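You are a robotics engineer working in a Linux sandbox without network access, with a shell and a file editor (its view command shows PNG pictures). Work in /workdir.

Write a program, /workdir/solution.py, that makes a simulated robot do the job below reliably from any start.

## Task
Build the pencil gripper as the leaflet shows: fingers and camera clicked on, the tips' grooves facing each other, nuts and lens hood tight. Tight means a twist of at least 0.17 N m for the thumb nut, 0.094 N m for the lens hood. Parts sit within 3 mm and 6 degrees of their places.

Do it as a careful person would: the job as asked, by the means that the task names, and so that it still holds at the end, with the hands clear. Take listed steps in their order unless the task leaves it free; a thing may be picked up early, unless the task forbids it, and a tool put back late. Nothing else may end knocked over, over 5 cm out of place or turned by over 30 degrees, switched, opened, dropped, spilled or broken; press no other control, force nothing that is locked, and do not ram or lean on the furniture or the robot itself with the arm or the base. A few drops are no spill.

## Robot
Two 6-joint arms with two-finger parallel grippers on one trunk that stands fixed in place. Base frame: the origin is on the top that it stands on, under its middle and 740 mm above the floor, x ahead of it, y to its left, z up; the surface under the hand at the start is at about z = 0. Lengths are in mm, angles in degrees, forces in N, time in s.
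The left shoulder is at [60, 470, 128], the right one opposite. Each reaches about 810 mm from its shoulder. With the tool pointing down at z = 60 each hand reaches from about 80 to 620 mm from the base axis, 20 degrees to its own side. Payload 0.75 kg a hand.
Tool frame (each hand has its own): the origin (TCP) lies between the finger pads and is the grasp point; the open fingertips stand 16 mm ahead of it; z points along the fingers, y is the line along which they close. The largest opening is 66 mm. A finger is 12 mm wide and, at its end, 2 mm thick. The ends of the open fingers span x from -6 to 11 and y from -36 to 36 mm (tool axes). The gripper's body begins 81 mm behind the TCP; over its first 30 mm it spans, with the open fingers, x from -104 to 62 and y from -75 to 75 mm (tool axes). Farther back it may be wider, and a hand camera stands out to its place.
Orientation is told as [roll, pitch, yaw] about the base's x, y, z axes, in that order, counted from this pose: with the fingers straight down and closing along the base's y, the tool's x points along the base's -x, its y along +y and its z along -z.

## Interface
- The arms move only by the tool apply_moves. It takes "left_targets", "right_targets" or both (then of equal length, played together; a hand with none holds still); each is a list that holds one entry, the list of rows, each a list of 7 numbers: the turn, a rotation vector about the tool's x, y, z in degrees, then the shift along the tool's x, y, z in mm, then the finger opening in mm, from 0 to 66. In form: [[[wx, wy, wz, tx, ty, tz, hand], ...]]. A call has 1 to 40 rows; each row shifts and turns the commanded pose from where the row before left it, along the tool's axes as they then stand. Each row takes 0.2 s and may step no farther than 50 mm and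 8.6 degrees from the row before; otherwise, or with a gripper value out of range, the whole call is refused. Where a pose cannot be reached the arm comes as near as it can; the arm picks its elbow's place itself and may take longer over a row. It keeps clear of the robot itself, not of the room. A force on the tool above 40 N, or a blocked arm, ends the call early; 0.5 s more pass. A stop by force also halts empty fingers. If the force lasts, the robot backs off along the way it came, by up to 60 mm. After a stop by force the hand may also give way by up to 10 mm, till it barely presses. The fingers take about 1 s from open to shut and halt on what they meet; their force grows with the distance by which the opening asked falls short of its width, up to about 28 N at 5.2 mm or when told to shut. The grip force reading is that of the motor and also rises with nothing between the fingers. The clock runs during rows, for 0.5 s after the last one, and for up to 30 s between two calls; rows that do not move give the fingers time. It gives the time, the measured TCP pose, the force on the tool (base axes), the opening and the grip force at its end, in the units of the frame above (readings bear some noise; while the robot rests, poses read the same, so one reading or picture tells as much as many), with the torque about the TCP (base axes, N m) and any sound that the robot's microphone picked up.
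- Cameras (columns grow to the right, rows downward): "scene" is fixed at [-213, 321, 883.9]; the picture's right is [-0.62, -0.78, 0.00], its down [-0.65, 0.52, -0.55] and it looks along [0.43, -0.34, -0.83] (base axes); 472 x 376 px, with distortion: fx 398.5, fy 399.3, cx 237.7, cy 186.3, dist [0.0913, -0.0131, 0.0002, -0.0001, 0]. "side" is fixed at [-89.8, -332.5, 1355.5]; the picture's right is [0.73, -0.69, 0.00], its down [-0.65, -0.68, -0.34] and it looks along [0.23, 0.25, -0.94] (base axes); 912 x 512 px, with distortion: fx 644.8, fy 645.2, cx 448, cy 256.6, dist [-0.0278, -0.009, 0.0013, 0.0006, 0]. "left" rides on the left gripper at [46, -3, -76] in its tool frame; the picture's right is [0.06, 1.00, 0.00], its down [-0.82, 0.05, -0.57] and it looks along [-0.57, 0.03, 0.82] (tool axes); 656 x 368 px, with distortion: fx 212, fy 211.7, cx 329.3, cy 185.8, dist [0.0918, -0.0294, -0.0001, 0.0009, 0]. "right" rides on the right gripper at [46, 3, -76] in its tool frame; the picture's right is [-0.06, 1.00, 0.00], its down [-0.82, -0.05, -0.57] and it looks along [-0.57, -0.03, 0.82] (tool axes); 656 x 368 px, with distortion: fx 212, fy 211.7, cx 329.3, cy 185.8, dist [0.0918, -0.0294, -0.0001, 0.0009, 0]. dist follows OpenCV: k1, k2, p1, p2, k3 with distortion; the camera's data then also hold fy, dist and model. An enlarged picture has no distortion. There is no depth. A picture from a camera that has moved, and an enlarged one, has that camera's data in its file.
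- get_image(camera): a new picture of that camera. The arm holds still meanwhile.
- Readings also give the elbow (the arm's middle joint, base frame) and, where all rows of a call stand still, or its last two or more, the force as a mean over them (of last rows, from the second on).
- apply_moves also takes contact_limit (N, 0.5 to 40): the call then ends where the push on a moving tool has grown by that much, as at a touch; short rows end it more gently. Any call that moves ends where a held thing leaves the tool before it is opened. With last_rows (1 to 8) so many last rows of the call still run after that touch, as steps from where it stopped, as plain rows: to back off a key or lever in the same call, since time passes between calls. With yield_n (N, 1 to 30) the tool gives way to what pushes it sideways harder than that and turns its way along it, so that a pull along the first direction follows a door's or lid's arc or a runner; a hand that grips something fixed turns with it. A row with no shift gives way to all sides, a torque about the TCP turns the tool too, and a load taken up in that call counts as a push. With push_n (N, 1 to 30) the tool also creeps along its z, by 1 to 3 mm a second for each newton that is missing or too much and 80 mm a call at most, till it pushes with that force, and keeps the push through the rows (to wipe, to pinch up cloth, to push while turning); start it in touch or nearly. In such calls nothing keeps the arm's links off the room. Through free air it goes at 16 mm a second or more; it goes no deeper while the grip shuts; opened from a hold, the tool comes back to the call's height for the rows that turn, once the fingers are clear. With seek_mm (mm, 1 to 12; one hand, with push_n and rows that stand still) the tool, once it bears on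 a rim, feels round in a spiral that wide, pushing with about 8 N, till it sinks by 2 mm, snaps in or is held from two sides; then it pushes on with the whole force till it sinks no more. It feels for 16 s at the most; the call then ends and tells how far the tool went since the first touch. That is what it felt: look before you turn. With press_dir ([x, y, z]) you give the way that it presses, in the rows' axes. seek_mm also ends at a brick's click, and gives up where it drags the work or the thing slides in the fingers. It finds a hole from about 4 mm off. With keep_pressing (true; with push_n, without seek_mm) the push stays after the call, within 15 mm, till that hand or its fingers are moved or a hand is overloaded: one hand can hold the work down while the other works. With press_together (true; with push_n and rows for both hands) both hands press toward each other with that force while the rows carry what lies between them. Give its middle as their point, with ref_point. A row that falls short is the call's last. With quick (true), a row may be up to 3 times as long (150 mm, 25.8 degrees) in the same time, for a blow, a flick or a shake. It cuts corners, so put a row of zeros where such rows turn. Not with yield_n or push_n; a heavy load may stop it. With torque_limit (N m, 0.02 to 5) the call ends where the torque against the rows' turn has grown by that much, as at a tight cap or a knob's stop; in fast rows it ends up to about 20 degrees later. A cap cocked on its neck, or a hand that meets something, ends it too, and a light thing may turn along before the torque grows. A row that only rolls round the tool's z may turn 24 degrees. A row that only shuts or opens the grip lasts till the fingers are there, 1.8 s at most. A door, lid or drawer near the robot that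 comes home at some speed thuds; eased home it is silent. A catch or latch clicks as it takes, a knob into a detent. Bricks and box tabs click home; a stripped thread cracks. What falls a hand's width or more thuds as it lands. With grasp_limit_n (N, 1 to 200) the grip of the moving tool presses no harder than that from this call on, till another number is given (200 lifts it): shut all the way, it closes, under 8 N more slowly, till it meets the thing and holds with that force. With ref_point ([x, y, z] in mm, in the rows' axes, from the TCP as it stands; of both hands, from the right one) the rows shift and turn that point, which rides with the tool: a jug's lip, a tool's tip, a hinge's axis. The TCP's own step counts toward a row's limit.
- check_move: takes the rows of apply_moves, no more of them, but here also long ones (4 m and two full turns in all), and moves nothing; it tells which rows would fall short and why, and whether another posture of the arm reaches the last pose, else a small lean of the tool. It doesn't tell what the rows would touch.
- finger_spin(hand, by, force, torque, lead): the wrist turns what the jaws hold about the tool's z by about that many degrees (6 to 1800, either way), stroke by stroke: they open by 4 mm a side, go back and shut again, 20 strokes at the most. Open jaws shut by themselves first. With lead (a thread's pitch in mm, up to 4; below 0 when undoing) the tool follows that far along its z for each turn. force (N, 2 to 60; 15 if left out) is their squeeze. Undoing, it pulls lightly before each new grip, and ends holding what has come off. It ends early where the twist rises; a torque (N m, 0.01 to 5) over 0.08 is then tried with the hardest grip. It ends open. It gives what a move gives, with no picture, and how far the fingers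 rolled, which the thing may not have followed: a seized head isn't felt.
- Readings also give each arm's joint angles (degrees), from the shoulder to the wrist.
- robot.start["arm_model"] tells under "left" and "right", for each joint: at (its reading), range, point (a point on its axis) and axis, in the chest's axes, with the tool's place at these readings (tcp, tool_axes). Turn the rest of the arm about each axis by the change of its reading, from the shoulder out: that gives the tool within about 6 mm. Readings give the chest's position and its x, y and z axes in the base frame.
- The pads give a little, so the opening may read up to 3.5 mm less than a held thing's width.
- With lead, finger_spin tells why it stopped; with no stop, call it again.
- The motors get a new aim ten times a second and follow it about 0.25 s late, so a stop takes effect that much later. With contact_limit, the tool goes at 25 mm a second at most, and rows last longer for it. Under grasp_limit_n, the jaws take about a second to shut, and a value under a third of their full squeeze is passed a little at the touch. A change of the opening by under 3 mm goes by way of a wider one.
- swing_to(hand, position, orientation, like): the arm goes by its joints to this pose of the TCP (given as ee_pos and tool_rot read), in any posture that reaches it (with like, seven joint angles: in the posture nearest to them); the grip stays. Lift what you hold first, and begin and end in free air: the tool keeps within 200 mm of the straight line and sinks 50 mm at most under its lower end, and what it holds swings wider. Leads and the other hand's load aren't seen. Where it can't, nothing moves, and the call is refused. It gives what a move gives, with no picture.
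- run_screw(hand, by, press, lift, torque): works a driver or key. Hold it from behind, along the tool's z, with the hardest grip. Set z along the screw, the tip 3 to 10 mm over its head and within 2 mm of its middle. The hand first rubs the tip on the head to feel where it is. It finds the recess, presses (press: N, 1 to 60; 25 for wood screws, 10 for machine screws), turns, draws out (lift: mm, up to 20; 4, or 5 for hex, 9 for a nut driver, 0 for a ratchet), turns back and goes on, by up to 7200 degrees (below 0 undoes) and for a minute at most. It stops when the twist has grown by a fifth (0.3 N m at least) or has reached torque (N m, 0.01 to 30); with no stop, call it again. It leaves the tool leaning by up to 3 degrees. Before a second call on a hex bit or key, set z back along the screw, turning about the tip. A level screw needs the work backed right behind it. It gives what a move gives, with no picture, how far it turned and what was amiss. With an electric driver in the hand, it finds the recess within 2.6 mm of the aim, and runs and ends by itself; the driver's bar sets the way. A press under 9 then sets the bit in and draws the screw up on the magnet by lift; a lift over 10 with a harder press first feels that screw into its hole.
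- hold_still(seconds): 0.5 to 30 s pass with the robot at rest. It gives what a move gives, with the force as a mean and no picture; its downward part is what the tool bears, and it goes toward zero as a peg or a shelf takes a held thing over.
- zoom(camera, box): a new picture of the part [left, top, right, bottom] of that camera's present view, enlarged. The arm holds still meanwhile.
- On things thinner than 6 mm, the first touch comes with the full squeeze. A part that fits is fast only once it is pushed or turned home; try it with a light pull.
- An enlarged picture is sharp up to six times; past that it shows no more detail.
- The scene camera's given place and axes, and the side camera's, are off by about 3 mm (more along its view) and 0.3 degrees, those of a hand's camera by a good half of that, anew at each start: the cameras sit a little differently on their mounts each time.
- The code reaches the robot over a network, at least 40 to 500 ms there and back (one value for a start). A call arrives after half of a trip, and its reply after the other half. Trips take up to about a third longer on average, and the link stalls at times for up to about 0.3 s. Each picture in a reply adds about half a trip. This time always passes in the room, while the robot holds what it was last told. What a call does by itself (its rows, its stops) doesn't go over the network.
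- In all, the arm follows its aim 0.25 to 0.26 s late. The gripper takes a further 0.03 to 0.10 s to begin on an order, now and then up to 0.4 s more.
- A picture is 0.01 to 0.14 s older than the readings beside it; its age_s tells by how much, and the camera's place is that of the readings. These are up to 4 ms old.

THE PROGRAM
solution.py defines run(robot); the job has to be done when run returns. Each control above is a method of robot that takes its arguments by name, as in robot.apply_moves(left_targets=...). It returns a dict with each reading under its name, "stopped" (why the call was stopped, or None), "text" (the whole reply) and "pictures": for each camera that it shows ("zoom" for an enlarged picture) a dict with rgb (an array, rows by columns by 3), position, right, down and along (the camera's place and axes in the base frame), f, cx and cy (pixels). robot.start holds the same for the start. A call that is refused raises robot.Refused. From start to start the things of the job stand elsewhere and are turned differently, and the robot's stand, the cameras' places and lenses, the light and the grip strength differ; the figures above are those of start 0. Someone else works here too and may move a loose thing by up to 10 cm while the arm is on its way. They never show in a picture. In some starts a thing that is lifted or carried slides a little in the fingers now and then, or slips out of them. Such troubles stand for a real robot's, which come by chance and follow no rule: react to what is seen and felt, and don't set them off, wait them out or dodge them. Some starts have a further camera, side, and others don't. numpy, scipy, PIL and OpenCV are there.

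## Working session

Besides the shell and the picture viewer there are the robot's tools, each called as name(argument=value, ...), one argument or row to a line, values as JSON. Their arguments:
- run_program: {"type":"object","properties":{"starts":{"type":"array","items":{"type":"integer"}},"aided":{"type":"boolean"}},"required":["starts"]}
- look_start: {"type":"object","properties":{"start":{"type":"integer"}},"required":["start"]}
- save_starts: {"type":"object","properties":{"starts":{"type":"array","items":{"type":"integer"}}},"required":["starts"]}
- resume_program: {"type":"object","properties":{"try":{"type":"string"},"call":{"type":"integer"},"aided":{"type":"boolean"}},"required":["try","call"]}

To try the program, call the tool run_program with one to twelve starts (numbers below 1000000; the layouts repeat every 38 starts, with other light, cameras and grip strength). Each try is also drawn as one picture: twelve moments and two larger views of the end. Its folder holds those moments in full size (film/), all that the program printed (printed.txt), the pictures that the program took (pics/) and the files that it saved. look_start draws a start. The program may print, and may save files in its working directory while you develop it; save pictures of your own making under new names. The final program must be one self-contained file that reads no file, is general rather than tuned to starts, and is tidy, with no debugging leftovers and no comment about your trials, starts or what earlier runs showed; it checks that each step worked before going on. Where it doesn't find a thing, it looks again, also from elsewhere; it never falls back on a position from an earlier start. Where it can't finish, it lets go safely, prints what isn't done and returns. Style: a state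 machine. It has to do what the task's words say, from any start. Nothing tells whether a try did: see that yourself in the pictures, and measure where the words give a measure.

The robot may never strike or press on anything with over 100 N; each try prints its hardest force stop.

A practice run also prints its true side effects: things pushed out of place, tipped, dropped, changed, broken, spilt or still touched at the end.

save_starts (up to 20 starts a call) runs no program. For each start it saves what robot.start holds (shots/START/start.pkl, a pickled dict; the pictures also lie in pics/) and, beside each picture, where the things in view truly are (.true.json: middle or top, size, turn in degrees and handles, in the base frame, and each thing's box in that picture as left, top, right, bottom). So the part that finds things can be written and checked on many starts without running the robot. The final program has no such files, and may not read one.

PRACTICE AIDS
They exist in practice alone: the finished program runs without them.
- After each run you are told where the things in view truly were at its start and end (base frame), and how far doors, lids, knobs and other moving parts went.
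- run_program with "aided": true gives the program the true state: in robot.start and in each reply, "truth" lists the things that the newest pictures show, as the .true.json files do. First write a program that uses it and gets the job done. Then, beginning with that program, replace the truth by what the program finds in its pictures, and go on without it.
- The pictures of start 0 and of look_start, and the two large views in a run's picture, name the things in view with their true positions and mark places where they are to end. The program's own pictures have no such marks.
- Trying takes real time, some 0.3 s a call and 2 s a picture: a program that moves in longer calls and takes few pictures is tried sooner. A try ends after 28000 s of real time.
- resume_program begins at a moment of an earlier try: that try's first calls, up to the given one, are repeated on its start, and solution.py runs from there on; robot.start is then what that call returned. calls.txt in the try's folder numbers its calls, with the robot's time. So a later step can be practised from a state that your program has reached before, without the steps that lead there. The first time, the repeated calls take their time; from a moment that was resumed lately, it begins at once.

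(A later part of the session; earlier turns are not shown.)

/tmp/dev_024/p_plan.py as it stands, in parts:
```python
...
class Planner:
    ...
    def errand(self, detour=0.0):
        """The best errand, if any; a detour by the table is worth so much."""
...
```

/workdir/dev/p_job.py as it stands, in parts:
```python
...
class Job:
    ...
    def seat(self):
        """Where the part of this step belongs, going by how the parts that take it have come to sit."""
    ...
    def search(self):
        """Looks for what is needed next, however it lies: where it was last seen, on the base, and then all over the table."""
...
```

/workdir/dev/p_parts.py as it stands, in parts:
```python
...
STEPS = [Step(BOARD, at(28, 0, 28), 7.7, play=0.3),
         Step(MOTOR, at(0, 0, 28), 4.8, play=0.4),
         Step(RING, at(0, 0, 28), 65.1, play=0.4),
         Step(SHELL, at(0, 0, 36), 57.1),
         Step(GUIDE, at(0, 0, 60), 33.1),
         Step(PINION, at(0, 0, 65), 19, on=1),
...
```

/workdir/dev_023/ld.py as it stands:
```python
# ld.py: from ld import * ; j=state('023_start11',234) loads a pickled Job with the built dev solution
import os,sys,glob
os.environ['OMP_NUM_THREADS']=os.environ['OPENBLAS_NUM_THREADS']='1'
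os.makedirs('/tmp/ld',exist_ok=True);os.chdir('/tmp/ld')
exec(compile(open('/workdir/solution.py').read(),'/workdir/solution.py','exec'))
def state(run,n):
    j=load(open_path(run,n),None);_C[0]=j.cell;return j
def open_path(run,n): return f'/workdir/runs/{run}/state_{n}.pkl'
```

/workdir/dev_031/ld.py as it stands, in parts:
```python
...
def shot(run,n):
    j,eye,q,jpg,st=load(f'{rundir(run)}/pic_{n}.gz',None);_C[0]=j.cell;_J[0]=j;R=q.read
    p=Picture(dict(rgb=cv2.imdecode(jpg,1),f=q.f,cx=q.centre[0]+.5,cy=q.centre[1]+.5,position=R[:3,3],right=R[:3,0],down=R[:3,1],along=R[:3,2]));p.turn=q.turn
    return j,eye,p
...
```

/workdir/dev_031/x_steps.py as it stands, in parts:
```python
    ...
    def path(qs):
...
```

View /workdir/runs/034_start47/film.png

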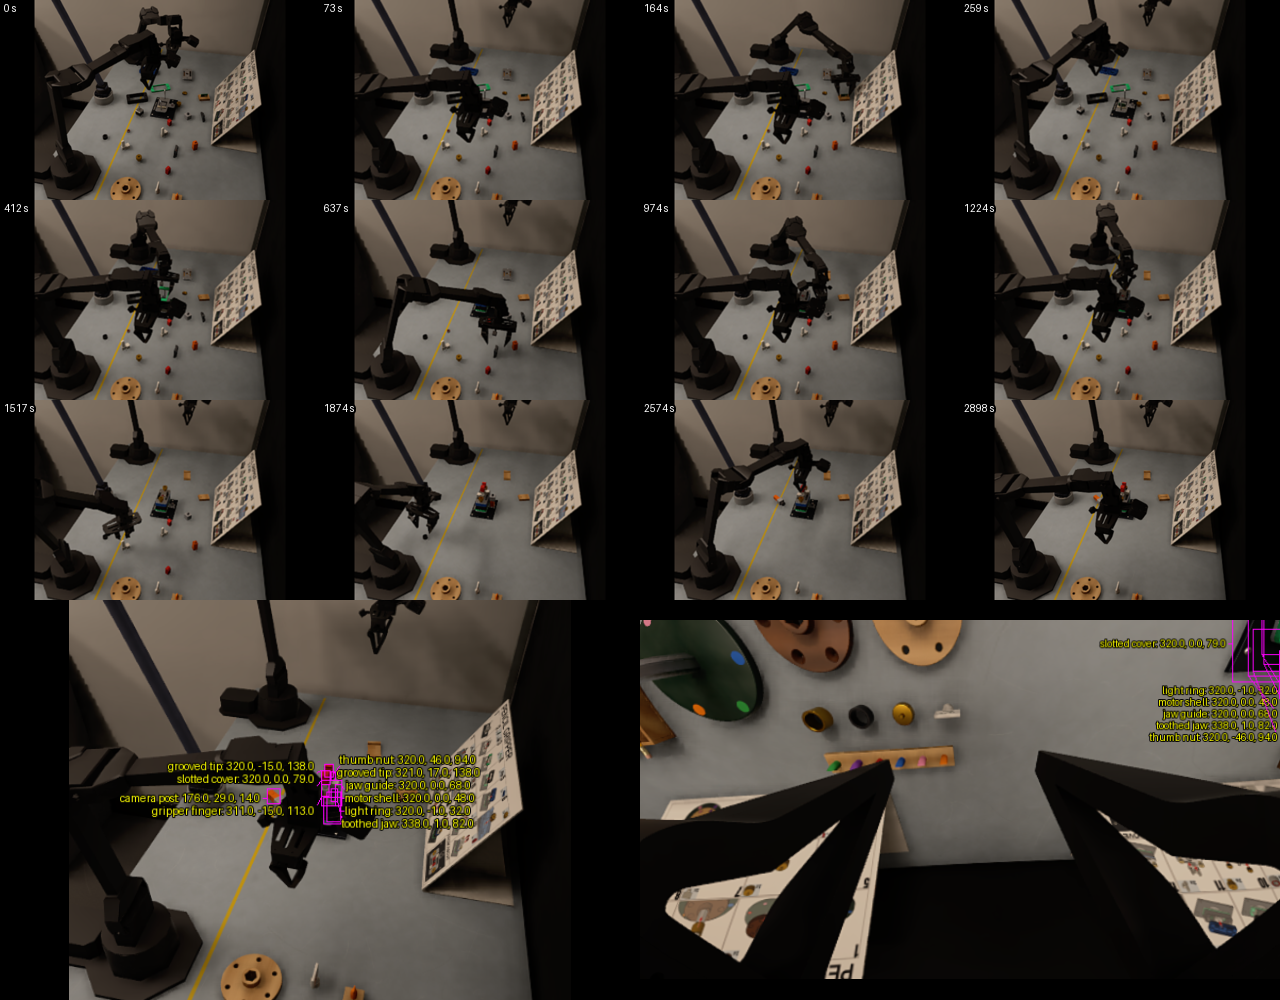

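```bash
cd /workdir/dev; sed -n 398,500p ../runs/034_start47/trace.txt | cut -c1-230; ls ../runs/034_start47 | grep -E '^ov_(099|10[0-3])'
```

```text
[983] == choose 18 cpu 41
[983] == approach 18 cpu 41
[983]    plan right lens hood [ 119. -255.   -0.] tilt 0 cost 2.9 lean 0 w 21.8 open 35.8 29.8  yaw 74 
[984]      apply r 36 [ 119.7 -254.9   67. ] lag [ 0.59 -0.01  0.41 -0.05 -0.62  0.47] F [ 0.5 -0.1  4.4]  Mz 0.02 w 65.8 g 0.1 
[985]      swing r 0 [ 119.8 -254.4   67.3] lag [-0.   -1.52 -0.19  0.09  0.02  0.01] F [ 1.2  5.  -4. ]  Mz -0.04 w 65.8 g 0.0 
[986]   fit right lens hood q 0.81 n 817 f 668 moved [-0.2   0.12 -0.25  0.06 -0.13 -0.05] 
[987] == grasp 18 cpu 43
[987]    plan right lens hood [ 119. -255.   -0.] tilt 0 cost 2.4 lean 0 w 21.8 open 35.8 29.8  yaw 74 
[988]      apply r 5 [ 120.1 -254.    64.7] lag [ 0.4  -1.5   0.08 -0.12 -0.05  0.29] F [ 2.5  6.9 -0.3]  Mz -0.07 w 35.9 g 0.1 
[989]      apply r 8 [ 118.6 -255.7   23.6] lag [ 0.25  0.28  0.07  0.07 -0.37  0.31] F [ 1.2 -0.1  4.2]  Mz 0.0 w 35.9 g 0.1 
[990]      apply r 3 [ 118.6 -254.7   20.5] lag [ 0.    0.17 -0.21  0.02 -0.26  0.11] F [-0.8 -2.   3.5]  Mz 0.03 w 35.9 g 0.0 
[991]      apply r 1 [ 118.8 -254.4   21.3] lag [ 0.08 -1.31 -0.23  0.07 -0.07 -0.07] F [ 1.8  4.2 -4.5]  Mz -0.05 w 35.9 g 0.0 
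[992]      apply r 3 [ 118.6 -254.    22.3] lag [ 0.08 -1.01 -0.25 -0.07 -0.07  0.1 ] F [ 0.9  5.2 -1.1]  Mz 0.03 w 20.8 g 33.3 
[993]      apply r 5 [ 118.6 -251.9   51.7] lag [ 0.01 -1.25 -0.5  -0.08 -0.19  0.14] F [ 1.1  0.2 -6.2] h 29.4 Mz 0.03 w 20.8 g 32.9 
[993] == review 18 cpu 43
[994]   fit right lens hood q 0.70 n 929 f 578 moved [ 0.22 -0.12  0.3  -0.27 -0.23 -0.06] 
[994] == carry 18 cpu 44
[995]      apply r 33 [375.9   4.6 142.2] lag [ 0.08 -3.29  2.17 -0.06 -1.59 -0.07] F [ 2.2  3.  -0.7] h 120.0 Mz -0.02 w 20.8 g 33.2 
[996]      swing r 0 [376.1   4.6 139.9] lag [ 0.04 -0.96 -1.57  0.11  0.79 -0.05] F [6.7 9.4 2.8] h 117.7 Mz 0.0 w 20.8 g 32.4 
[997]    TRUTH [('jaw', 1.0, 0), ('tip', 17.0, 0), ('jaw', 1.0, 0), ('tip', -15.0, 0), ('finger', -15.0, 0)]
[997]   fit right lens hood q 0.72 n 335 f 212 moved [ 0.35 -0.02 -0.44  0.06 -0.08  0.03] 
[997]   fit right base q 0.97 n 192 f 212 moved [-0.18  0.21  0.05  0.03  0.02  0.02] 
[997]   fit right slotted cover q 0.75 n 452 f 212 moved [-0.42  0.91 -0.34  0.13  0.09  0.04] 
[997]   fit right camera q 0.74 n 222 f 212 moved [-0.14 -0.13  0.23  0.    0.11  0.08] 
[997] == align 18 cpu 44
[998]      apply r 5 [375.9   4.2 125.9] lag [-0.18  0.39 -1.74  0.06  0.81 -0.25] F [1.2 2.5 3.1] h 103.7 Mz -0.03 w 20.8 g 33.3 
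[999]      apply r 3 [377.1   4.7 125.4] lag [ 0.05 -0.31 -2.43 -0.23  1.06 -0.04] F [-2.3 -3.1 -0.6] h 103.2 Mz 0.0 w 20.8 g 32.6 
[1000]      apply r 3 [376.6   2.9 128. ] lag [ 0.02 -0.95 -0.57 -0.03  0.19 -0.06] F [-0.2 -0.3 -0.1] h 105.8 Mz 0.02 w 20.8 g 32.7 
[1001]      apply r 3 [377.2   5.1 122.8] lag [ 0.03 -0.48  0.08  0.19 -0.14 -0.14] F [-2.  -3.6  0.5] h 100.6 Mz 0.0 w 20.8 g 33.2 
[1002]      apply r 3 [376.5   3.7 129.3] lag [ 0.05 -2.93  0.59 -0.22 -0.41  0.03] F [ 5.5  7.8 -0. ] h 107.1 Mz 0.07 w 20.8 g 32.6 
[1003]   fit right lens hood q 0.57 n 1054 f 646 moved [ 0.41  0.02  0.31 -0.04 -2.28 -0.04] 
[1003]   fit right base q 0.70 n 516 f 646 moved [-0.33  0.25  0.47  0.11  0.12  0.18] 
[1003]   fit right slotted cover q 0.74 n 168 f 646 moved [ 0.03  0.43  1.33  0.02  0.12 -0.17] 
[1003]   fit right camera q 0.73 n 602 f 646 moved [-0.61 -0.04  0.45 -0.03 -0.16 -0.14] 
[1004]      apply r 3 [377.2   4.8 128.4] lag [-0.02 -1.45  2.78  0.2  -1.76 -0.11] F [-0.9 -2.2  1.6] h 106.3 Mz 0.0 w 20.8 g 33.6 
[1005]      apply r 3 [376.1   4.  128. ] lag [ 0.01 -2.27  1.81 -0.   -1.3  -0.05] F [-2.6 -3.8 -1.3] h 105.9 Mz 0.02 w 20.8 g 32.9 
[1006]      apply r 3 [377.4   4.8 122.5] lag [ 0.03 -0.93  0.28 -0.04 -0.38  0.04] F [-0.6 -0.8  1.8] h 100.4 Mz 0.01 w 20.8 g 33.2 
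[1007]      apply r 3 [375.6   3.8 125.6] lag [ 0.05 -2.68 -0.59  0.06  0.02 -0.04] F [ 4.9  6.9 -0.7] h 103.5 Mz -0.05 w 20.8 g 33.2 
[1008]      apply r 3 [376.1   3.7 121.7] lag [ 0.03 -0.95 -2.3  -0.1   0.68 -0.04] F [ 1.4  2.4 -0.4] h 99.7 Mz 0.04 w 20.8 g 32.9 
[1009]      apply r 3 [376.6   4.2 144. ] lag [ 0.03 -3.1   4.02  0.08 -2.52 -0.07] F [-2.5 -3.6 -1.7] h 121.9 Mz -0.04 w 20.8 g 33.2 
[1010]      apply r 3 [376.3   5.8 134.7] lag [-0.03 -0.89  2.22 -0.09 -0.8  -0.14] F [-2.4 -2.9  1.5] h 112.6 Mz -0.03 w 20.8 g 32.7 
[1011]      apply r 3 [376.8   2.  115.2] lag [-0.02 -2.32  1.41  0.04 -1.18 -0.03] F [-1.2 -2.   3.4] h 93.2 Mz 0.05 w 20.7 g 33.3 
[1012]      apply r 3 [378.2   4.  131.1] lag [ 0.19 -0.34 -4.76  0.18  2.24 -0.04] F [ 4.7  5.9 -2.4] h 109.0 Mz -0.04 w 20.7 g 32.9 
[1013]      apply r 3 [377.    3.5 133.8] lag [ 0.08  0.31 -0.98  0.24  0.42  0.16] F [ 2.2  2.2 10.7] h 111.7 Mz -0.04 w 20.6 g 33.0 
[1014]   LOOSE fit lens hood [-1.29 -0.05  0.81 -0.56  6.23  0.54]
[1014]   fit right lens hood q 0.57 n 1014 f 647 moved [-1.29 -0.05  0.81 -0.56  6.23  0.54] 
[1014]   fit right base q 0.69 n 504 f 647 moved [ 0.05  0.2   0.16  0.08 -0.02  0.05] 
[1014]   fit right slotted cover q 0.69 n 144 f 647 moved [-0.11  0.23  2.11  0.11  0.27  0.01] 
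[1014]   fit right camera q 0.21 n 564 f 647 moved [ 0.24 -0.61  1.97 -0.05  0.69 -0.38] 
[1014] == rethink 18 cpu 47
[1014] == carry 18 cpu 48
[1014]    plan right lens hood [375.   3. 112.] tilt 5 cost 5.4 lean 6 w 21.8 open None 35.8  yaw 16 RELAY [165.   0.   0.]
[1015]      apply r 36 [163.1  -2.2  43.2] lag [ 0.11 -0.04 -0.17  0.06 -0.26 -0.05] F [0.8 2.8 3.8] h 21.6 Mz -0.01 w 19.9 g 33.2 
[1016]      swing r 0 [162.9  -2.2  43.1] lag [ 0.06 -1.59 -0.21 -0.02 -0.11 -0.01] F [-0.2 -1.3 -1.9] h 21.5 Mz 0.02 w 19.9 g 33.0 
[1017]    TRUTH [('jaw', 1.0, 0), ('tip', 17.0, 0), ('jaw', 1.0, 0), ('tip', -15.0, 0), ('finger', -15.0, 0)]
[1017]   fit right lens hood q 0.17 n 908 f 571 moved [-1.86  0.05  3.65  0.34  0.45  0.04] 
[1017] == recover 18 cpu 49 the lens hood is not seen in the hand
[1017] == back_off 18 cpu 49
[1018]      apply r 1 [162.7  -1.6  43.6] lag [ 0.05 -1.57 -0.16  0.04 -0.21 -0.02] F [ 0.1  1.5 -1.9] h 22.0 Mz 0.0 w 19.9 g 32.5 
[1019]      apply r 3 [162.8  -1.7  43.6] lag [ 0.06 -1.55 -0.17  0.05 -0.22 -0.01] F [-0.1  1.8 -1.9] h 22.1 Mz -0.03 w 19.9 g 33.0 
[1020]      apply r 4 [162.9  -1.7  56.7] lag [ 0.07 -2.67 -0.87  0.06  0.38 -0.06] F [-0.1  0.5 -6.5] h 35.1 Mz 0.05 w 19.9 g 32.9 
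[1020] == review 18 cpu 49
[1021]   LOOSE fit lens hood [ 5.96  0.56 10.44 -4.99 44.95  0.97]
[1021]   fit right lens hood q 0.69 n 624 f 571 moved [ 5.96  0.56 10.44 -4.99 44.95  0.97] 
[1021] == rethink 18 cpu 51
[1021] == carry 18 cpu 60
[1021]    plan right lens hood [164.   4.  45.] tilt 45 cost 14.6 lean 51 w 21.8 open None 35.8  yaw 75 RELAY [221.  -3.  11.]
[1022]      apply r 19 [217.4   5.   55.1] lag [ 0.06  0.38  0.04 -0.14  0.31 -0.31] F [-1.5 -9.8  7.5] h 43.1 Mz 0.04 w 19.9 g 33.3 
[1023]      swing r 0 [217.3   4.8  55.2] lag [ 0.02 -1.52 -0.09  0.06 -0.14  0.14] F [ 0.2 -2.1  1.3] h 43.2 Mz 0.06 w 19.9 g 32.9 
[1024]    TRUTH [('jaw', 1.0, 0), ('tip', 17.0, 0), ('jaw', 1.0, 0), ('tip', -15.0, 0), ('finger', -15.0, 0)]
[1024]   fit right lens hood q 0.65 n 725 f 658 moved [ 0.58  0.22 -0.33  2.14  0.39 -0.47] 
[1024] == set_down 18 cpu 61
[1025]      apply r 8 [222.4  -1.5  32. ] lag [ 0.28  0.55 -0.39  0.45  0.1  -0.28] F [1.3 1.4 9. ] h 19.8 Mz -0.04 w 20.6 g 32.6 
[1026]      apply r 9 [222.2   0.8  31.6] lag [ 0.5   0.79 -0.45  0.62 -0.35  0.4 ] F [  0.3 -12.3  10.5] h 19.3 Mz -0.04 w 20.4 g 33.0 
[1027]      apply r 1 [221.9   1.2  31.6] lag [ 0.01 -1.42 -0.15  0.01  0.03 -0.13] F [0.7 5.3 4.8] h 19.3 Mz 0.08 w 20.4 g 33.2 
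[1028]      apply r 3 [221.3  -0.1  30.6] lag [ 0.01 -1.38 -0.43 -0.15  0.01 -0.13] F [ 0.7  6.2 -0.2] h 18.3 Mz -0.02 w 35.4 g 0.2 
[1029]      apply r 9 [221.   -0.4  71. ] lag [-0.01 -3.12 -0.55 -0.08  0.25 -0.06] F [ 0.5  0.3 -4.2]  Mz 0.12 w 35.4 g 0.1 
[1029] == choose 18 cpu 61
[1029] == approach 18 cpu 63
[1029]    plan left lens hood [225.  -2.  11.] tilt 90 cost 10.1 lean 45 w 21.8 open 35.8 35.8  yaw -30 RELAY [190.  25.   0.]
[1030]      apply r 39 [ 379.5 -439.9  285.8] lag [-0.09 -0.14 -0.56  0.14 -0.26  0.27] F [-7.  -0.5 -4.1]  Mz 0.01 w 35.4 g 0.0 
[1031]      swing r 0 [ 379.3 -439.9  285.7] lag [ 0.02 -1.47 -0.27  0.02  0.03  0.01] F [ 2.1  0.5 -1.6]  Mz -0.03 w 35.4 g 0.1 
[1032]      apply l 35 [211.2   5.4  69.3] lag [-0.16 -0.24 -0.04 -0.33 -0.13  0.07] F [-0.4 -1.4  3.1]  Mz 0.18 w 66.0 g 0.1 
[1033]      swing l 0 [211.2   5.5  68.8] lag [-0.01 -1.48 -0.48 -0.03  0.1  -0.08] F [ 0.2 -2.2 -1.8]  Mz -0.07 w 66.0 g 0.0 
[1034] == recover 18 cpu 67 the lens hood is not where it was
[1034] == back_off 18 cpu 67
[1035]      apply l 1 [211.4   5.4  69.7] lag [-0.06 -1.39 -0.43  0.07 -0.02 -0.03] F [ 0.5 -1.8 -0.4]  Mz -0.05 w 66.0 g 0.0 
[1036]      apply l 3 [211.4   5.4  69.8] lag [-0.06 -1.38 -0.43  0.07 -0.03 -0.02] F [ 0.4 -1.7 -1.4]  Mz -0.02 w 66.0 g 0.1 
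[1037]      apply l 9 [211.2   5.9 116.4] lag [ 0.11 -2.22 -1.05  0.34  0.38 -0.33] F [ 1.  -0.2 -6.1]  Mz -0.17 w 66.0 g 0.1 
[1037] == choose 18 cpu 67
[1037] == search 18 cpu 67
[1038]      apply l 26 [238.9  92.2 301. ] lag [-0.15 -0.21 -0.49  0.22  0.02 -0.28] F [-5.4  9.  -7. ]  Mz 0.06 w 66.0 g 0.0 
[1039]      swing l 0 [238.9  92.2 301.1] lag [-0.02 -1.36 -0.41  0.01 -0.01 -0.03] F [-2.4  3.4 -5.1]  Mz -0.02 w 66.0 g 0.0 
[1042]   SIGHTED lens hood lay 1 [223.  -2.  11.] up [-1.    0.02  0.06] score 0.78 q 0.77
[1042]    things [('hood', 217, 2, 0.78)]
[1042] == choose 18 cpu 68
[1042] == approach 18 cpu 71
[1042]    plan left lens hood [218.   3.  11.] tilt 86 cost 10.3 lean 45 w 21.8 open 35.8 35.8  yaw -39 RELAY [190.  25.   0.]
[1043]      apply l 32 [215.2   3.9  69.3] lag [-0.24 -0.16  0.18 -0.85 -0.44  0.55] F [-0.7 -0.8  3.1]  Mz 0.18 w 66.0 g 0.0 
[1044]      swing l 0 [215.    4.8  67.7] lag [-0.02 -1.46 -0.4  -0.52 -0.1   0.52] F [-0.2  2.3 -2. ]  Mz -0.14 w 66.0 g 0.1 
[1045] == recover 18 cpu 73 the lens hood is not where it was
[1045] == back_off 18 cpu 73
[1046]      apply l 1 [215.4   3.9  69.2] lag [-0.03 -1.29 -0.33  0.41 -0.05 -0.64] F [ 0.8  0.  -0.3]  Mz -0.13 w 66.0 g 0.1 
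ov_0994_075_hood.jpg
ov_0997_076_hood.jpg
ov_0997_077_cover.jpg
ov_0997_078_camera.jpg
ov_1003_079_hood.jpg
ov_1003_080_cover.jpg
ov_1003_081_camera.jpg
ov_1014_082_hood.jpg
ov_1014_083_cover.jpg
ov_1014_084_camera.jpg
ov_1017_085_hood.jpg
ov_1021_086_hood.jpg
ov_1024_087_hood.jpg
ov_1034_088_gonehood.jpg
```

```bash
cd /workdir/dev; cat ld.py; cat p_plan.py
```

```text
# exec(open('ld.py').read()) with a dev build; j=state(run,call); j,eye,p=shot(run,call)
import os,sys,glob
os.environ['OMP_NUM_THREADS']=os.environ['OPENBLAS_NUM_THREADS']='1'
os.makedirs('/tmp/ld',exist_ok=True);os.chdir('/tmp/ld')
exec(compile(open('/workdir/solution.py').read(),'/workdir/solution.py','exec'))
def rundir(run): return glob.glob(f'/workdir/runs/{run}')[0]
def state(run,n):
    j=_J[0]=load(f'{rundir(run)}/state_{n}.gz',None);_C[0]=j.cell;return j
def shot(run,n):
    j,eye,q,jpg,st=load(f'{rundir(run)}/pic_{n}.gz',None);_C[0]=j.cell;_J[0]=j;R=q.read
    p=Picture(dict(rgb=cv2.imdecode(jpg,1),f=q.f,cx=q.centre[0]+.5,cy=q.centre[1]+.5,position=R[:3,3],right=R[:3,0],down=R[:3,1],along=R[:3,2]));p.turn=q.turn
    return j,eye,p
def show(*ims,cols=2):
    h=max(i.shape[0] for i in ims);w=max(i.shape[1] for i in ims);ims=[np.pad(i,((0,h-i.shape[0]),(0,w-i.shape[1]),(0,0))) for i in ims];cols=min(cols,len(ims))
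    while len(ims)%cols: ims.append(ims[0]*0)
    cv2.imwrite('/tmp/v.png',np.vstack([np.hstack(ims[i:i+cols]) for i in range(0,len(ims),cols)])[...,::-1])
from p_find import *

# ---------------------------------------------------------------- planning

def lattice(low, high, step):
    axes = [np.linspace(a, b, int(np.ceil((b - a) / step)) + 1) for a, b in zip(low, high)]
    return np.stack(np.meshgrid(*axes, indexing='ij'), -1).reshape(-1, len(axes))


def finger_points():
    levels = np.array([(-70, -22, 27, 4, 32), (-52, -26, 31, 4, 34), (-44, -23, 28.5, 4, 34), (-38, -20, 24, 4, 32),
                       (-30, -17.5, 17.5, 4, 23), (16, -1.5, 8.7, 0, 1.7)])
    points = []
    for z in np.r_[-70:-10:6, -10:17:2]:
        back, front, inner, outer = (np.interp(z, levels[:, 0], column) for column in levels.T[1:])
        points.append(lattice((back, inner, z), (front, outer, z), 5))
    return np.concatenate(points)


FINGER_POINTS = finger_points()
BODY_POINTS = np.concatenate([lattice(low, high, 7) for low, high in (
    ((-25, -77, -72), (25, 77, -72)), ((-110, -22, -94), (-25, 22, -94)), ((25, -22, -72), (62, 22, -72)),
    ((-115, -50, -135), (70, 50, -135)))])
HAND_ENDS = np.array([(x, side * y, z, 1) for side in (-1, 1) for x, y, z in (
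    (3, 35, 16), (-26, 67, -52), (31, 67, -52), (-25, 77, -72), (25, 77, -72), (62, 22, -72))]).T


@functools.lru_cache
def hand_points(opening):
    one = FINGER_POINTS + (0, opening / 2, 0)
    return np.concatenate([one, one * (1, -1, 1), BODY_POINTS])


class Terrain:
    """The height of what stands on each square millimetre of the table, grown sideways by several margins."""
    CORNER, SIZE, MARGINS = Ground.CORNER, Ground.SIZE, (1, 4, 12)

    def __init__(self, things, unknown):
        height = np.kron(unknown, np.ones((Ground.STEP,) * 2)).astype(np.float32)
        for thing in things:
            low, relief = self.relief(thing)
            first, last = np.clip([low - self.CORNER, low - self.CORNER + relief.shape], 0, self.SIZE)
            skip = first - (low - self.CORNER)
            patch = height[first[0]:last[0], first[1]:last[1]]
            np.maximum(patch, relief[skip[0]:skip[0] + patch.shape[0], skip[1]:skip[1] + patch.shape[1]], out=patch)
        self.maps = {m: cv2.dilate(height, round_kernel(2 * m + 1)) for m in self.MARGINS}

    @staticmethod
    def relief(thing):
        T = thing.pose()
        if thing.relief is None or abs((T - thing.relief[0])[:3] * (60, 60, 60, 1)).max() > 0.5:
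            shape, far = thing.shape().placed(T), 1e5
            low, high = np.floor(shape.corners().min(0)[:2]), np.ceil(shape.corners().max(0)[:2])
            above = pose((*low, far)) @ np.diag([1.0, -1, -1, 1])
            depth = shape.placed(inv(above)).cast(lattice((0, 0), high - low, 1) * (1, -1) / far)[0]
            thing.relief = T, low.astype(int), np.maximum(far - depth, 0).reshape((high - low).astype(int) + 1)
        return thing.relief[1:]

    def gaps(self, points, margin):
        """How high the points are above what lies within the margin of them."""
        x, y = ((points[:, k] + (0.5 - self.CORNER[k])).astype(int) for k in (0, 1))
        return points[:, 2] - self.maps[margin].take(x * self.SIZE[1] + y, mode='clip')

    def clearance(self, points, margin):
        return self.gaps(points, margin).min()

    def bears(self, kind, T, slack):
        """Whether a thing at T neither floats over what is there nor sinks into it."""
        corners = carry(T, kind.shape.corners())
        return self.clearance(corners, 12) < slack and np.percentile(self.gaps(corners, 1), 60) > -slack and corners[:, 2].min() > -slack


def comfortable(q, spare=0):
    """Within the joints' range, not at full stretch, nor with the upper arm leaning far back, where the room is unknown."""
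    return ((q > JOINT_RANGE[0] + spare) & (q < JOINT_RANGE[1] - spare)).all(-1) & (q[..., 2] > 20) & (q[..., 1] > -14)


def strain(arm, T):
    """How ill a pose, or each of many, suits an arm; infinite where it lies beyond it.
    The robot keeps the hand well off the arm's own pedestal."""
    q, wrist = arm.solve(T), T[..., :3, 3] - HAND * T[..., :3, 2] - arm.shoulder[:3, 3]
    x, y, z = np.moveaxis((T @ HAND_ENDS)[..., :3, :], -2, 0)
    room = (np.hypot(x - arm.shoulder[0, 3], y - arm.shoulder[1, 3]) + 0.2 * np.maximum(0, z - 60)).min(-1)
    cost = (np.maximum(0, norm(wrist) - 555) / 20 + np.maximum(0, 200 - norm(wrist[..., :2])) / 20
            + (np.maximum(0, 122 - room) / 6) ** 2 + 0.1 * (q[..., 5] / 170) ** 2)
    return np.where(comfortable(q, 3.5), cost, np.inf)


def joints_near(arm, T):
    """Joints that bring the tool's point to T's, with the hand leaning to or from the shoulder as far as that takes."""
    out = (T[:3, 3] - arm.shoulder[:3, 3]) * (1, 1, 0)
    across = unit(np.cross(out, (0, 0, 1))) * (1 if norm(out) > 380 else -1)
    for lean in range(0, 60, 2):
        q = arm.solve(pose(T[:3, 3], rot(across * lean * DEG) @ T[:3, :3]))
        if comfortable(q):
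            return q
    return None


def raised(T, height):
    return pose((0, 0, height)) @ T


def upright_leg(arm, T, rise, up=np.array([0, 0, 1])):
    """Joint angles along the way straight up from T, without T itself."""
    leg = [joints_near(arm, pose(dz * up) @ T) for dz in np.linspace(0, rise, int(abs(rise) / 8) + 2)[1:]]
    if any(q is None for q in leg):
        raise Trouble('a pose is out of reach')
    return leg


def route(arm, goal, terrain, points, gap, slope):
    """Legs of joint angles that lead up, across and down to the joints of the goal. On the way across, the points
    keep the gap to what lies under them and no more, as far as that slope allows, or else a steep one;
    high things are gone round."""
    start = arm.joints
    first, last = arm.pose_at(start), arm.pose_at(goal)
    way = last[:3, 3] - first[:3, 3]
    shares = np.linspace(0, 1, int(max(norm(way) / 15, abs(goal - start).max() / 6)) + 2)
    across = [arm.pose_at(start + t * (goal - start)) for t in shares]
    aside, inward = unit(np.cross(way, (0, 0, 1))), unit((arm.shoulder - last)[:3, 3] * (1, 1, 0))
    bulges = [np.zeros(3)] + [size * side for size in (50, 100) for side in (aside, -aside, inward)]
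    for margin in Terrain.MARGINS[::-1]:
        options = []
        for bulge in bulges:
            poses = [pose(bulge * min(1, 3 * t, 3 - 3 * t)) @ T for t, T in zip(shares, across)]
            needs = np.array([T[2, 3] + gap - terrain.clearance(carry(T, points), margin) for T in poses])
            needs[[0, -1]] = np.maximum(needs[[0, -1]], (first[2, 3], last[2, 3]))
            along = np.r_[0, np.cumsum(norm(np.diff([T[:2, 3] for T in poses], axis=0)) + 1)]
            for steep, rise in itertools.product((0, 2), (0, 15, 40, 80)):
                heights = rise + (needs - (slope + steep) * np.maximum(abs(along[:, None] - along) - 20, 0)).max(1)
                options.append(((steep, heights[1:] @ np.diff(along) + 200 * heights.max()),
                                [raised(T, height - T[2, 3]) for T, height in zip(poses, heights)]))
        for _, poses in sorted(options, key=lambda option: option[0]):
            level = list(itertools.takewhile(lambda q: q is not None, (joints_near(arm, T) for T in poses)))
            if len(level) == len(poses) and all(terrain.clearance(carry(arm.pose_at(q), points), margin) > gap - 4 for q in level):
                up, down = (upright_leg(arm, T, arm.pose_at(q)[2, 3] - T[2, 3]) for T, q in ((first, level[0]), (last, level[-1])))
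                return [leg for leg in ([start, *up], level, [*down[::-1], goal]) if np.ptp(leg, axis=0).max() > 0.05]
    raise Trouble('no clear way was found')


def viewpoint(arm, spot, distance, terrain, yaw=0, lowest=0.0, oblique=0.0):
    """The tool's pose for a view of the spot that is as nearly so oblique as the arm can make it, if any."""
    options, points = [], hand_points(WIDEST)
    for lean, tilt in lattice((-42, -30), (42, 30), 6):
        T = at(yaw=yaw) @ pose(turn=rot((tilt * DEG, 0, 0))) @ DOWN @ pitched(lean)
        slant = np.arccos(-T[2, :3] @ SIGHT) / DEG
        options.append((((slant - oblique) / 15) ** 2 + (tilt / 15) ** 2 + (lean / 100) ** 2, pose(spot - carry(T, LENS + distance * SIGHT)) @ T))
    least, best = np.inf, None
    for cost, T in sorted(options, key=lambda option: option[0]):
        if cost < least and T[2, 3] >= lowest:
            cost += strain(arm, T)
            if cost < least and terrain.clearance(carry(T, points), 12) > 25:
                least, best = cost, T
    return best


class Hold:
    """A way to hold a part: the tool's pose in the part's axes, the part's width there, and how ill it serves."""

    def __init__(self, tool, width, cost, rough=False):
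        self.tool, self.width, self.cost, self.rough = tool, width, cost, rough
        self.straight = not rough and lean_of(tool) < 3 and tool[2, 2] < 0 and norm(carry(tool, (0, 0, 12))[:2]) < 2.5


def holds(kind):
    axes = {'x': at(yaw=90), 'y': SAME, 'z': pose(turn=rot((90 * DEG, 0, 0)))}
    fine, coarse = (*range(-170, -30, 10), -45, *range(-32, 33, 8), 45, *range(40, 181, 10)), range(-180, 180, 15)
    for rank, (*point, axis, width) in enumerate([*kind.grips, *kind.rough]):
        rough = rank >= len(kind.grips)
        for flip, pitch in itertools.product((0, 180) if kind.period == 360 or axis == 'z' else (0,), coarse if rough else fine):
            ends = pose((0 if kind.threaded and not pitch else -3, 0, -11 - 3.5 * abs(np.sin(pitch * DEG))))
            yield Hold(pose(point) @ axes[axis] @ at(yaw=flip) @ DOWN @ pitched(pitch) @ ends, width, 3 if rough else 0.5 * rank, rough)


class Stance:
    """A hand at a part: how ill it serves, the turn of the part's symmetry that it uses, and the fingers' opening."""

    def __init__(self, cost, turn=SAME, opening=None):
        self.cost, self.turn, self.opening = cost, turn, opening


class Errand:
    """An arm takes a part and brings it to its seat, or to a spot on the table where it can be taken better.
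    With no stance to put it down in, it is just laid aside."""

    def __init__(self, cost, arm, part, hold, take, spot, put):
        self.cost, self.arm, self.part, self.hold, self.take, self.spot, self.put = cost, arm, part, hold, take, spot, put

    def grasp_pose(self):
        return self.part.pose() @ self.take.turn @ self.hold.tool


# The gaps beside the part, the margins round the fingers, and how ill those serve.
PICKING = ((7, 12, 0), (5, 4, 0.4), (4, 1, 1.5), (2.5, 1, 3))
PLACING = ((4, 4, 0), (3, 1, 0.7), (1.5, 1, 2))
RELAY_COST, DEAR = 3.0, 14.0
# Unknown things are taken to be as high as a tall part, and lower only where that leaves no fair way.
UNKNOWN_HEIGHTS = (60, 35, 15)


class Planner:
    """Finds the least ill ways to move a part, which may be in a hand already. Shunned tool poses cost more."""

    def __init__(self, cell, shunned, unknown, part, hold=None):
        self.arms, self.kind, self.shunned, self.part = cell.arms, part.kind, shunned, part
        self.terrain, self.holds = terrain_of(cell, part, unknown), [*holds(part.kind), *([hold] if hold else [])]
        self.tools = np.array([each.tool for each in self.holds])
        if hold:
            self.takes = {(arm, hold): Stance(0) for arm in self.arms if arm.tool is part.parent}
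        else:
            self.takes = self.stances(part.pose(), part.kind.likes, 20, PICKING, keep_near=0.5)

    def stances(self, T, turns, rise, gaps, sink=0.0, keep_near=0.0):
        """For each arm and hold, the best way to have it on the part at T, and to rise from there.
        The finger ends may meet things over the last sink mm."""
        found, tools = {}, T @ np.array(turns)[:, None] @ self.tools
        turn, hold = np.nonzero((tools[..., 2, 2] < -0.6) & (abs(tools[..., 2, 1]) < (0.7 if self.part.propped else 0.25)))
        tools = tools[turn, hold]
        for arm in self.arms:
            costs = (lean_of(tools) / 20 + np.maximum(strain(arm, tools), strain(arm, raised(tools, rise)))
                     + keep_near * (1 - nearness(raised(tools, 45), arm.pose()))
                     + sum(5 * nearness(tools, other) for who, other in self.shunned if who is arm))
            for i, (gap, margin, extra) in itertools.product(np.argsort(costs)[:np.isfinite(costs).sum()], gaps):
                key, opening = (arm, self.holds[hold[i]]), min(self.holds[hold[i]].width + 2 * gap, WIDEST)
                if key not in found or costs[i] + extra < found[key].cost:
                    if self.terrain.clearance(carry(tools[i], hand_points(opening)), margin) > 0.3 - sink:
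                        found[key] = Stance(costs[i] + extra, turns[turn[i]], opening)
        return found

    def spots(self, room):
        """For one free place after the other, the ways in which the part can be laid there."""
        kind, upright = self.kind, any(hold.straight for _, hold in self.takes) and self.part.pose()[2, 2] > 0.9
        lays = [at()] * (kind is not BOARD) + [lay for lay in kind.lays if not upright and lay[2, 2] < 0.9]
        for place in free_places(self.terrain, 0.8 * kind.radius + room):
            spots = [at(*place, 0, yaw) @ at(*-carry(lay, kind.centre)[:2]) @ lay
                     for lay in lays for yaw in range(0, 360 if lean_of(lay) > 1 else kind.period or 1, 30)]
            spots = [T for T in spots if self.terrain.clearance(carry(T, lattice(kind.low - 6, kind.high + 6, 12)) * (1, 1, 0), 12) >= 0]
            yield [(T, self.stances(T, kind.likes, 20, PICKING)) for T in spots]

    def best(self, *options):
        """The least ill errand. Each option tells, for an arm and a hold, the cost of the way on, its first spot and the stance there."""
        errands = [Errand(hold.cost + take.cost + ways[arm, hold][0], arm, self.part, hold, take, *ways[arm, hold][1:])
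                   for ways in options for (arm, hold), take in self.takes.items() if (arm, hold) in ways]
        return min(errands, key=lambda errand: errand.cost, default=None)

    def to_seat(self, step, seat, detour):
        """The way to the seat, by spots on the table if need be; such a detour is worth so much."""
        direct = {(arm, hold): (put.cost + max(0, lean_of(hold.tool) - 34) / 2, None, put)
                  for (arm, hold), put in self.stances(seat, self.kind.turns, step.entry + 6, PLACING, step.sink).items()
                  if hold.straight or not (hold.rough or self.kind.threaded)}
        if not self.takes or not direct:
            return None
        enough = (RELAY_COST + 0.7 + min(way[0] for way in direct.values())
                  + min(take.cost + hold.cost for (_, hold), take in self.takes.items()))
        at_once = {key: (cost + detour, *way) for key, (cost, *way) in direct.items()}
        relayed, known, more, none = {}, [], self.spots(0), (np.inf,)
            errand = self.best(at_once, relayed)
            if errand and errand.cost < enough + 0.4 * tried ** 2:
                break
            known += next(more, [])
            for spot, stances in 3 * known:
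                rest = RELAY_COST + min((stance.cost + key[1].cost + min(direct.get(key, none)[0], relayed.get(key, none)[0])
                                         for key, stance in stances.items()), default=np.inf)
                for key, stance in stances.items():
                    if stance.cost + rest < relayed.get(key, none)[0]:
                        relayed[key] = stance.cost + rest, spot, stance
        return self.best(at_once, relayed) or self.best(dict.fromkeys(self.takes, (100, None, None)))

    def out_of_the_way(self):
        for spots in itertools.islice(self.spots(25), 6 * bool(self.takes)):
            errand = self.best(*({key: (put.cost - 3 * spot[2, 2], spot, put) for key, put in puts.items()} for spot, puts in spots))
            if errand:
                return errand
        return None


def free_places(terrain, radius):
    """Places on the table with so much room round them, the handiest first."""
    taken, patch = [], np.concatenate([ring(disc(2 * share * radius), 0) for share in (0.2, 0.6, 1)])
    for place in sorted(lattice((90, -350), (440, 350), 25), key=lambda place: norm((place - (170, 0)) * (0.6, 1))):
        if terrain.clearance(patch + (*place, 0), 12) >= 0 and all(norm(place - other) > 30 for other in taken):
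            taken.append(place)
            yield place


def nearness(A, B):
    """One for the same pose, fading as the two differ."""
    angle = np.arccos(np.clip(((A[..., :3, :3] * B[:3, :3]).sum((-2, -1)) - 1) / 2, -1, 1))
    return np.exp(-(norm(A[..., :3, 3] - B[:3, 3]) / 30) ** 2 - (angle / (20 * DEG)) ** 2)


def terrain_of(cell, without=None, unknown=UNKNOWN_HEIGHTS[0]):
    return Terrain([thing for thing in cell.things if thing is not without and not thing.held], cell.ground.heights(unknown))
```

```bash
cd /workdir/dev; export OMP_NUM_THREADS=1 OPENBLAS_NUM_THREADS=1; cat > an_al.py <<'E'
# per align: number of nudges, lowest height below settle height, bend
import sys,glob,re,os
exec(open('/workdir/dev/ld.py').read())
for d in sorted(glob.glob('/workdir/runs/'+sys.argv[1])):
    L=open(d+'/trace.txt').read().split('\n');out=[];cur=None
    for l in L:
        m=re.match(r'\[(\d+)\] == (\w+) (\d+)',l)
        if m:
            if cur:
                hs=cur['h'][1:-1] or [np.nan];st=STEPS[cur['s']]
                try: j=shot(os.path.basename(d),cur['c'])[0];q3=j.errand.arm.joints[2]
                except Exception as x: q3=np.nan
                if len(cur['h'])>int(sys.argv[2]) or min(hs)-st.seat[2,3]-st.entry<0 or q3<36: out.append('%d:n%d q3=%.0f low%.1f'%(cur['s'],len(cur['h']),q3,min(hs)-st.seat[2,3]-st.entry))
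            cur=dict(s=int(m[3]),h=[],c=int(m[1])) if m[2]=='align' else None
        elif cur and ' h ' in l: cur['h'].append(float(re.search(r' h ([-\d.]+)',l)[1]))
    print(os.path.basename(d),' | '.join(out))
E
python an_al.py '03[1-4]_*' 16
```

```text
031_start18 6:n18 q3=70 low2.5 | 9:n22 q3=77 low3.1
031_start32 2:n7 q3=47 low-0.4 | 4:n9 q3=47 low-0.9 | 6:n30 q3=50 low0.1 | 12:n8 q3=28 low-0.1 | 13:n4 q3=63 low-0.9 | 17:n4 q3=33 low5.8 | 18:n13 q3=22 low-0.8
031_start34 5:n12 q3=54 low-0.5 | 9:n18 q3=64 low3.8 | 16:n4 q3=35 low5.3 | 17:n9 q3=34 low-1.0 | 18:n14 q3=28 low1.0
031_start40 12:n6 q3=34 low0.2 | 15:n5 q3=55 low-0.4 | 18:n11 q3=31 low2.5
031_start42 1:n7 q3=59 low-0.2 | 11:n11 q3=59 low-0.4 | 16:n2 q3=27 lownan | 17:n14 q3=31 low-0.6
031_start45 0:n9 q3=54 low-0.4 | 10:n4 q3=66 low-0.8 | 12:n15 q3=31 low2.4 | 17:n4 q3=35 low5.1 | 18:n4 q3=31 low3.0
031_start46 0:n33 q3=60 low3.4 | 1:n8 q3=78 low-0.3 | 6:n22 q3=52 low2.3 | 16:n6 q3=38 low-0.0 | 18:n8 q3=30 low3.2
031_start47 0:n29 q3=58 low2.5 | 3:n5 q3=55 low-0.0 | 4:n6 q3=56 low-0.7 | 6:n26 q3=47 low-1.4 | 7:n14 q3=78 low-0.4 | 9:n20 q3=60 low2.5 | 15:n3 q3=71 low-1.0 | 16:n6 q3=29 low1.5 | 17:n21 q3=40 low1.9 | 18:n10 q3=23 low-1.2
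031_start49 17:n5 q3=38 low-0.2 | 18:n7 q3=26 low4.6
031_start50 12:n4 q3=30 low2.0 | 17:n13 q3=34 low0.9 | 18:n11 q3=28 low-0.2
031_start57 6:n20 q3=54 low2.0 | 12:n3 q3=34 low3.7 | 15:n11 q3=52 low-6.6 | 16:n6 q3=40 low-0.7 | 18:n4 q3=33 low3.5
031_start59 8:n19 q3=49 low0.6 | 9:n19 q3=53 low0.8 | 12:n5 q3=25 low4.8 | 14:n3 q3=55 low-0.2 | 16:n4 q3=36 low2.8 | 17:n9 q3=35 low1.2 | 18:n3 q3=25 low4.0
032_start32 
033_start40 12:n3 q3=34 low2.8 | 18:n2 q3=30 lownan
034_start47 16:n9 q3=31 low3.6 | 18:n15 q3=26 low-6.1
```

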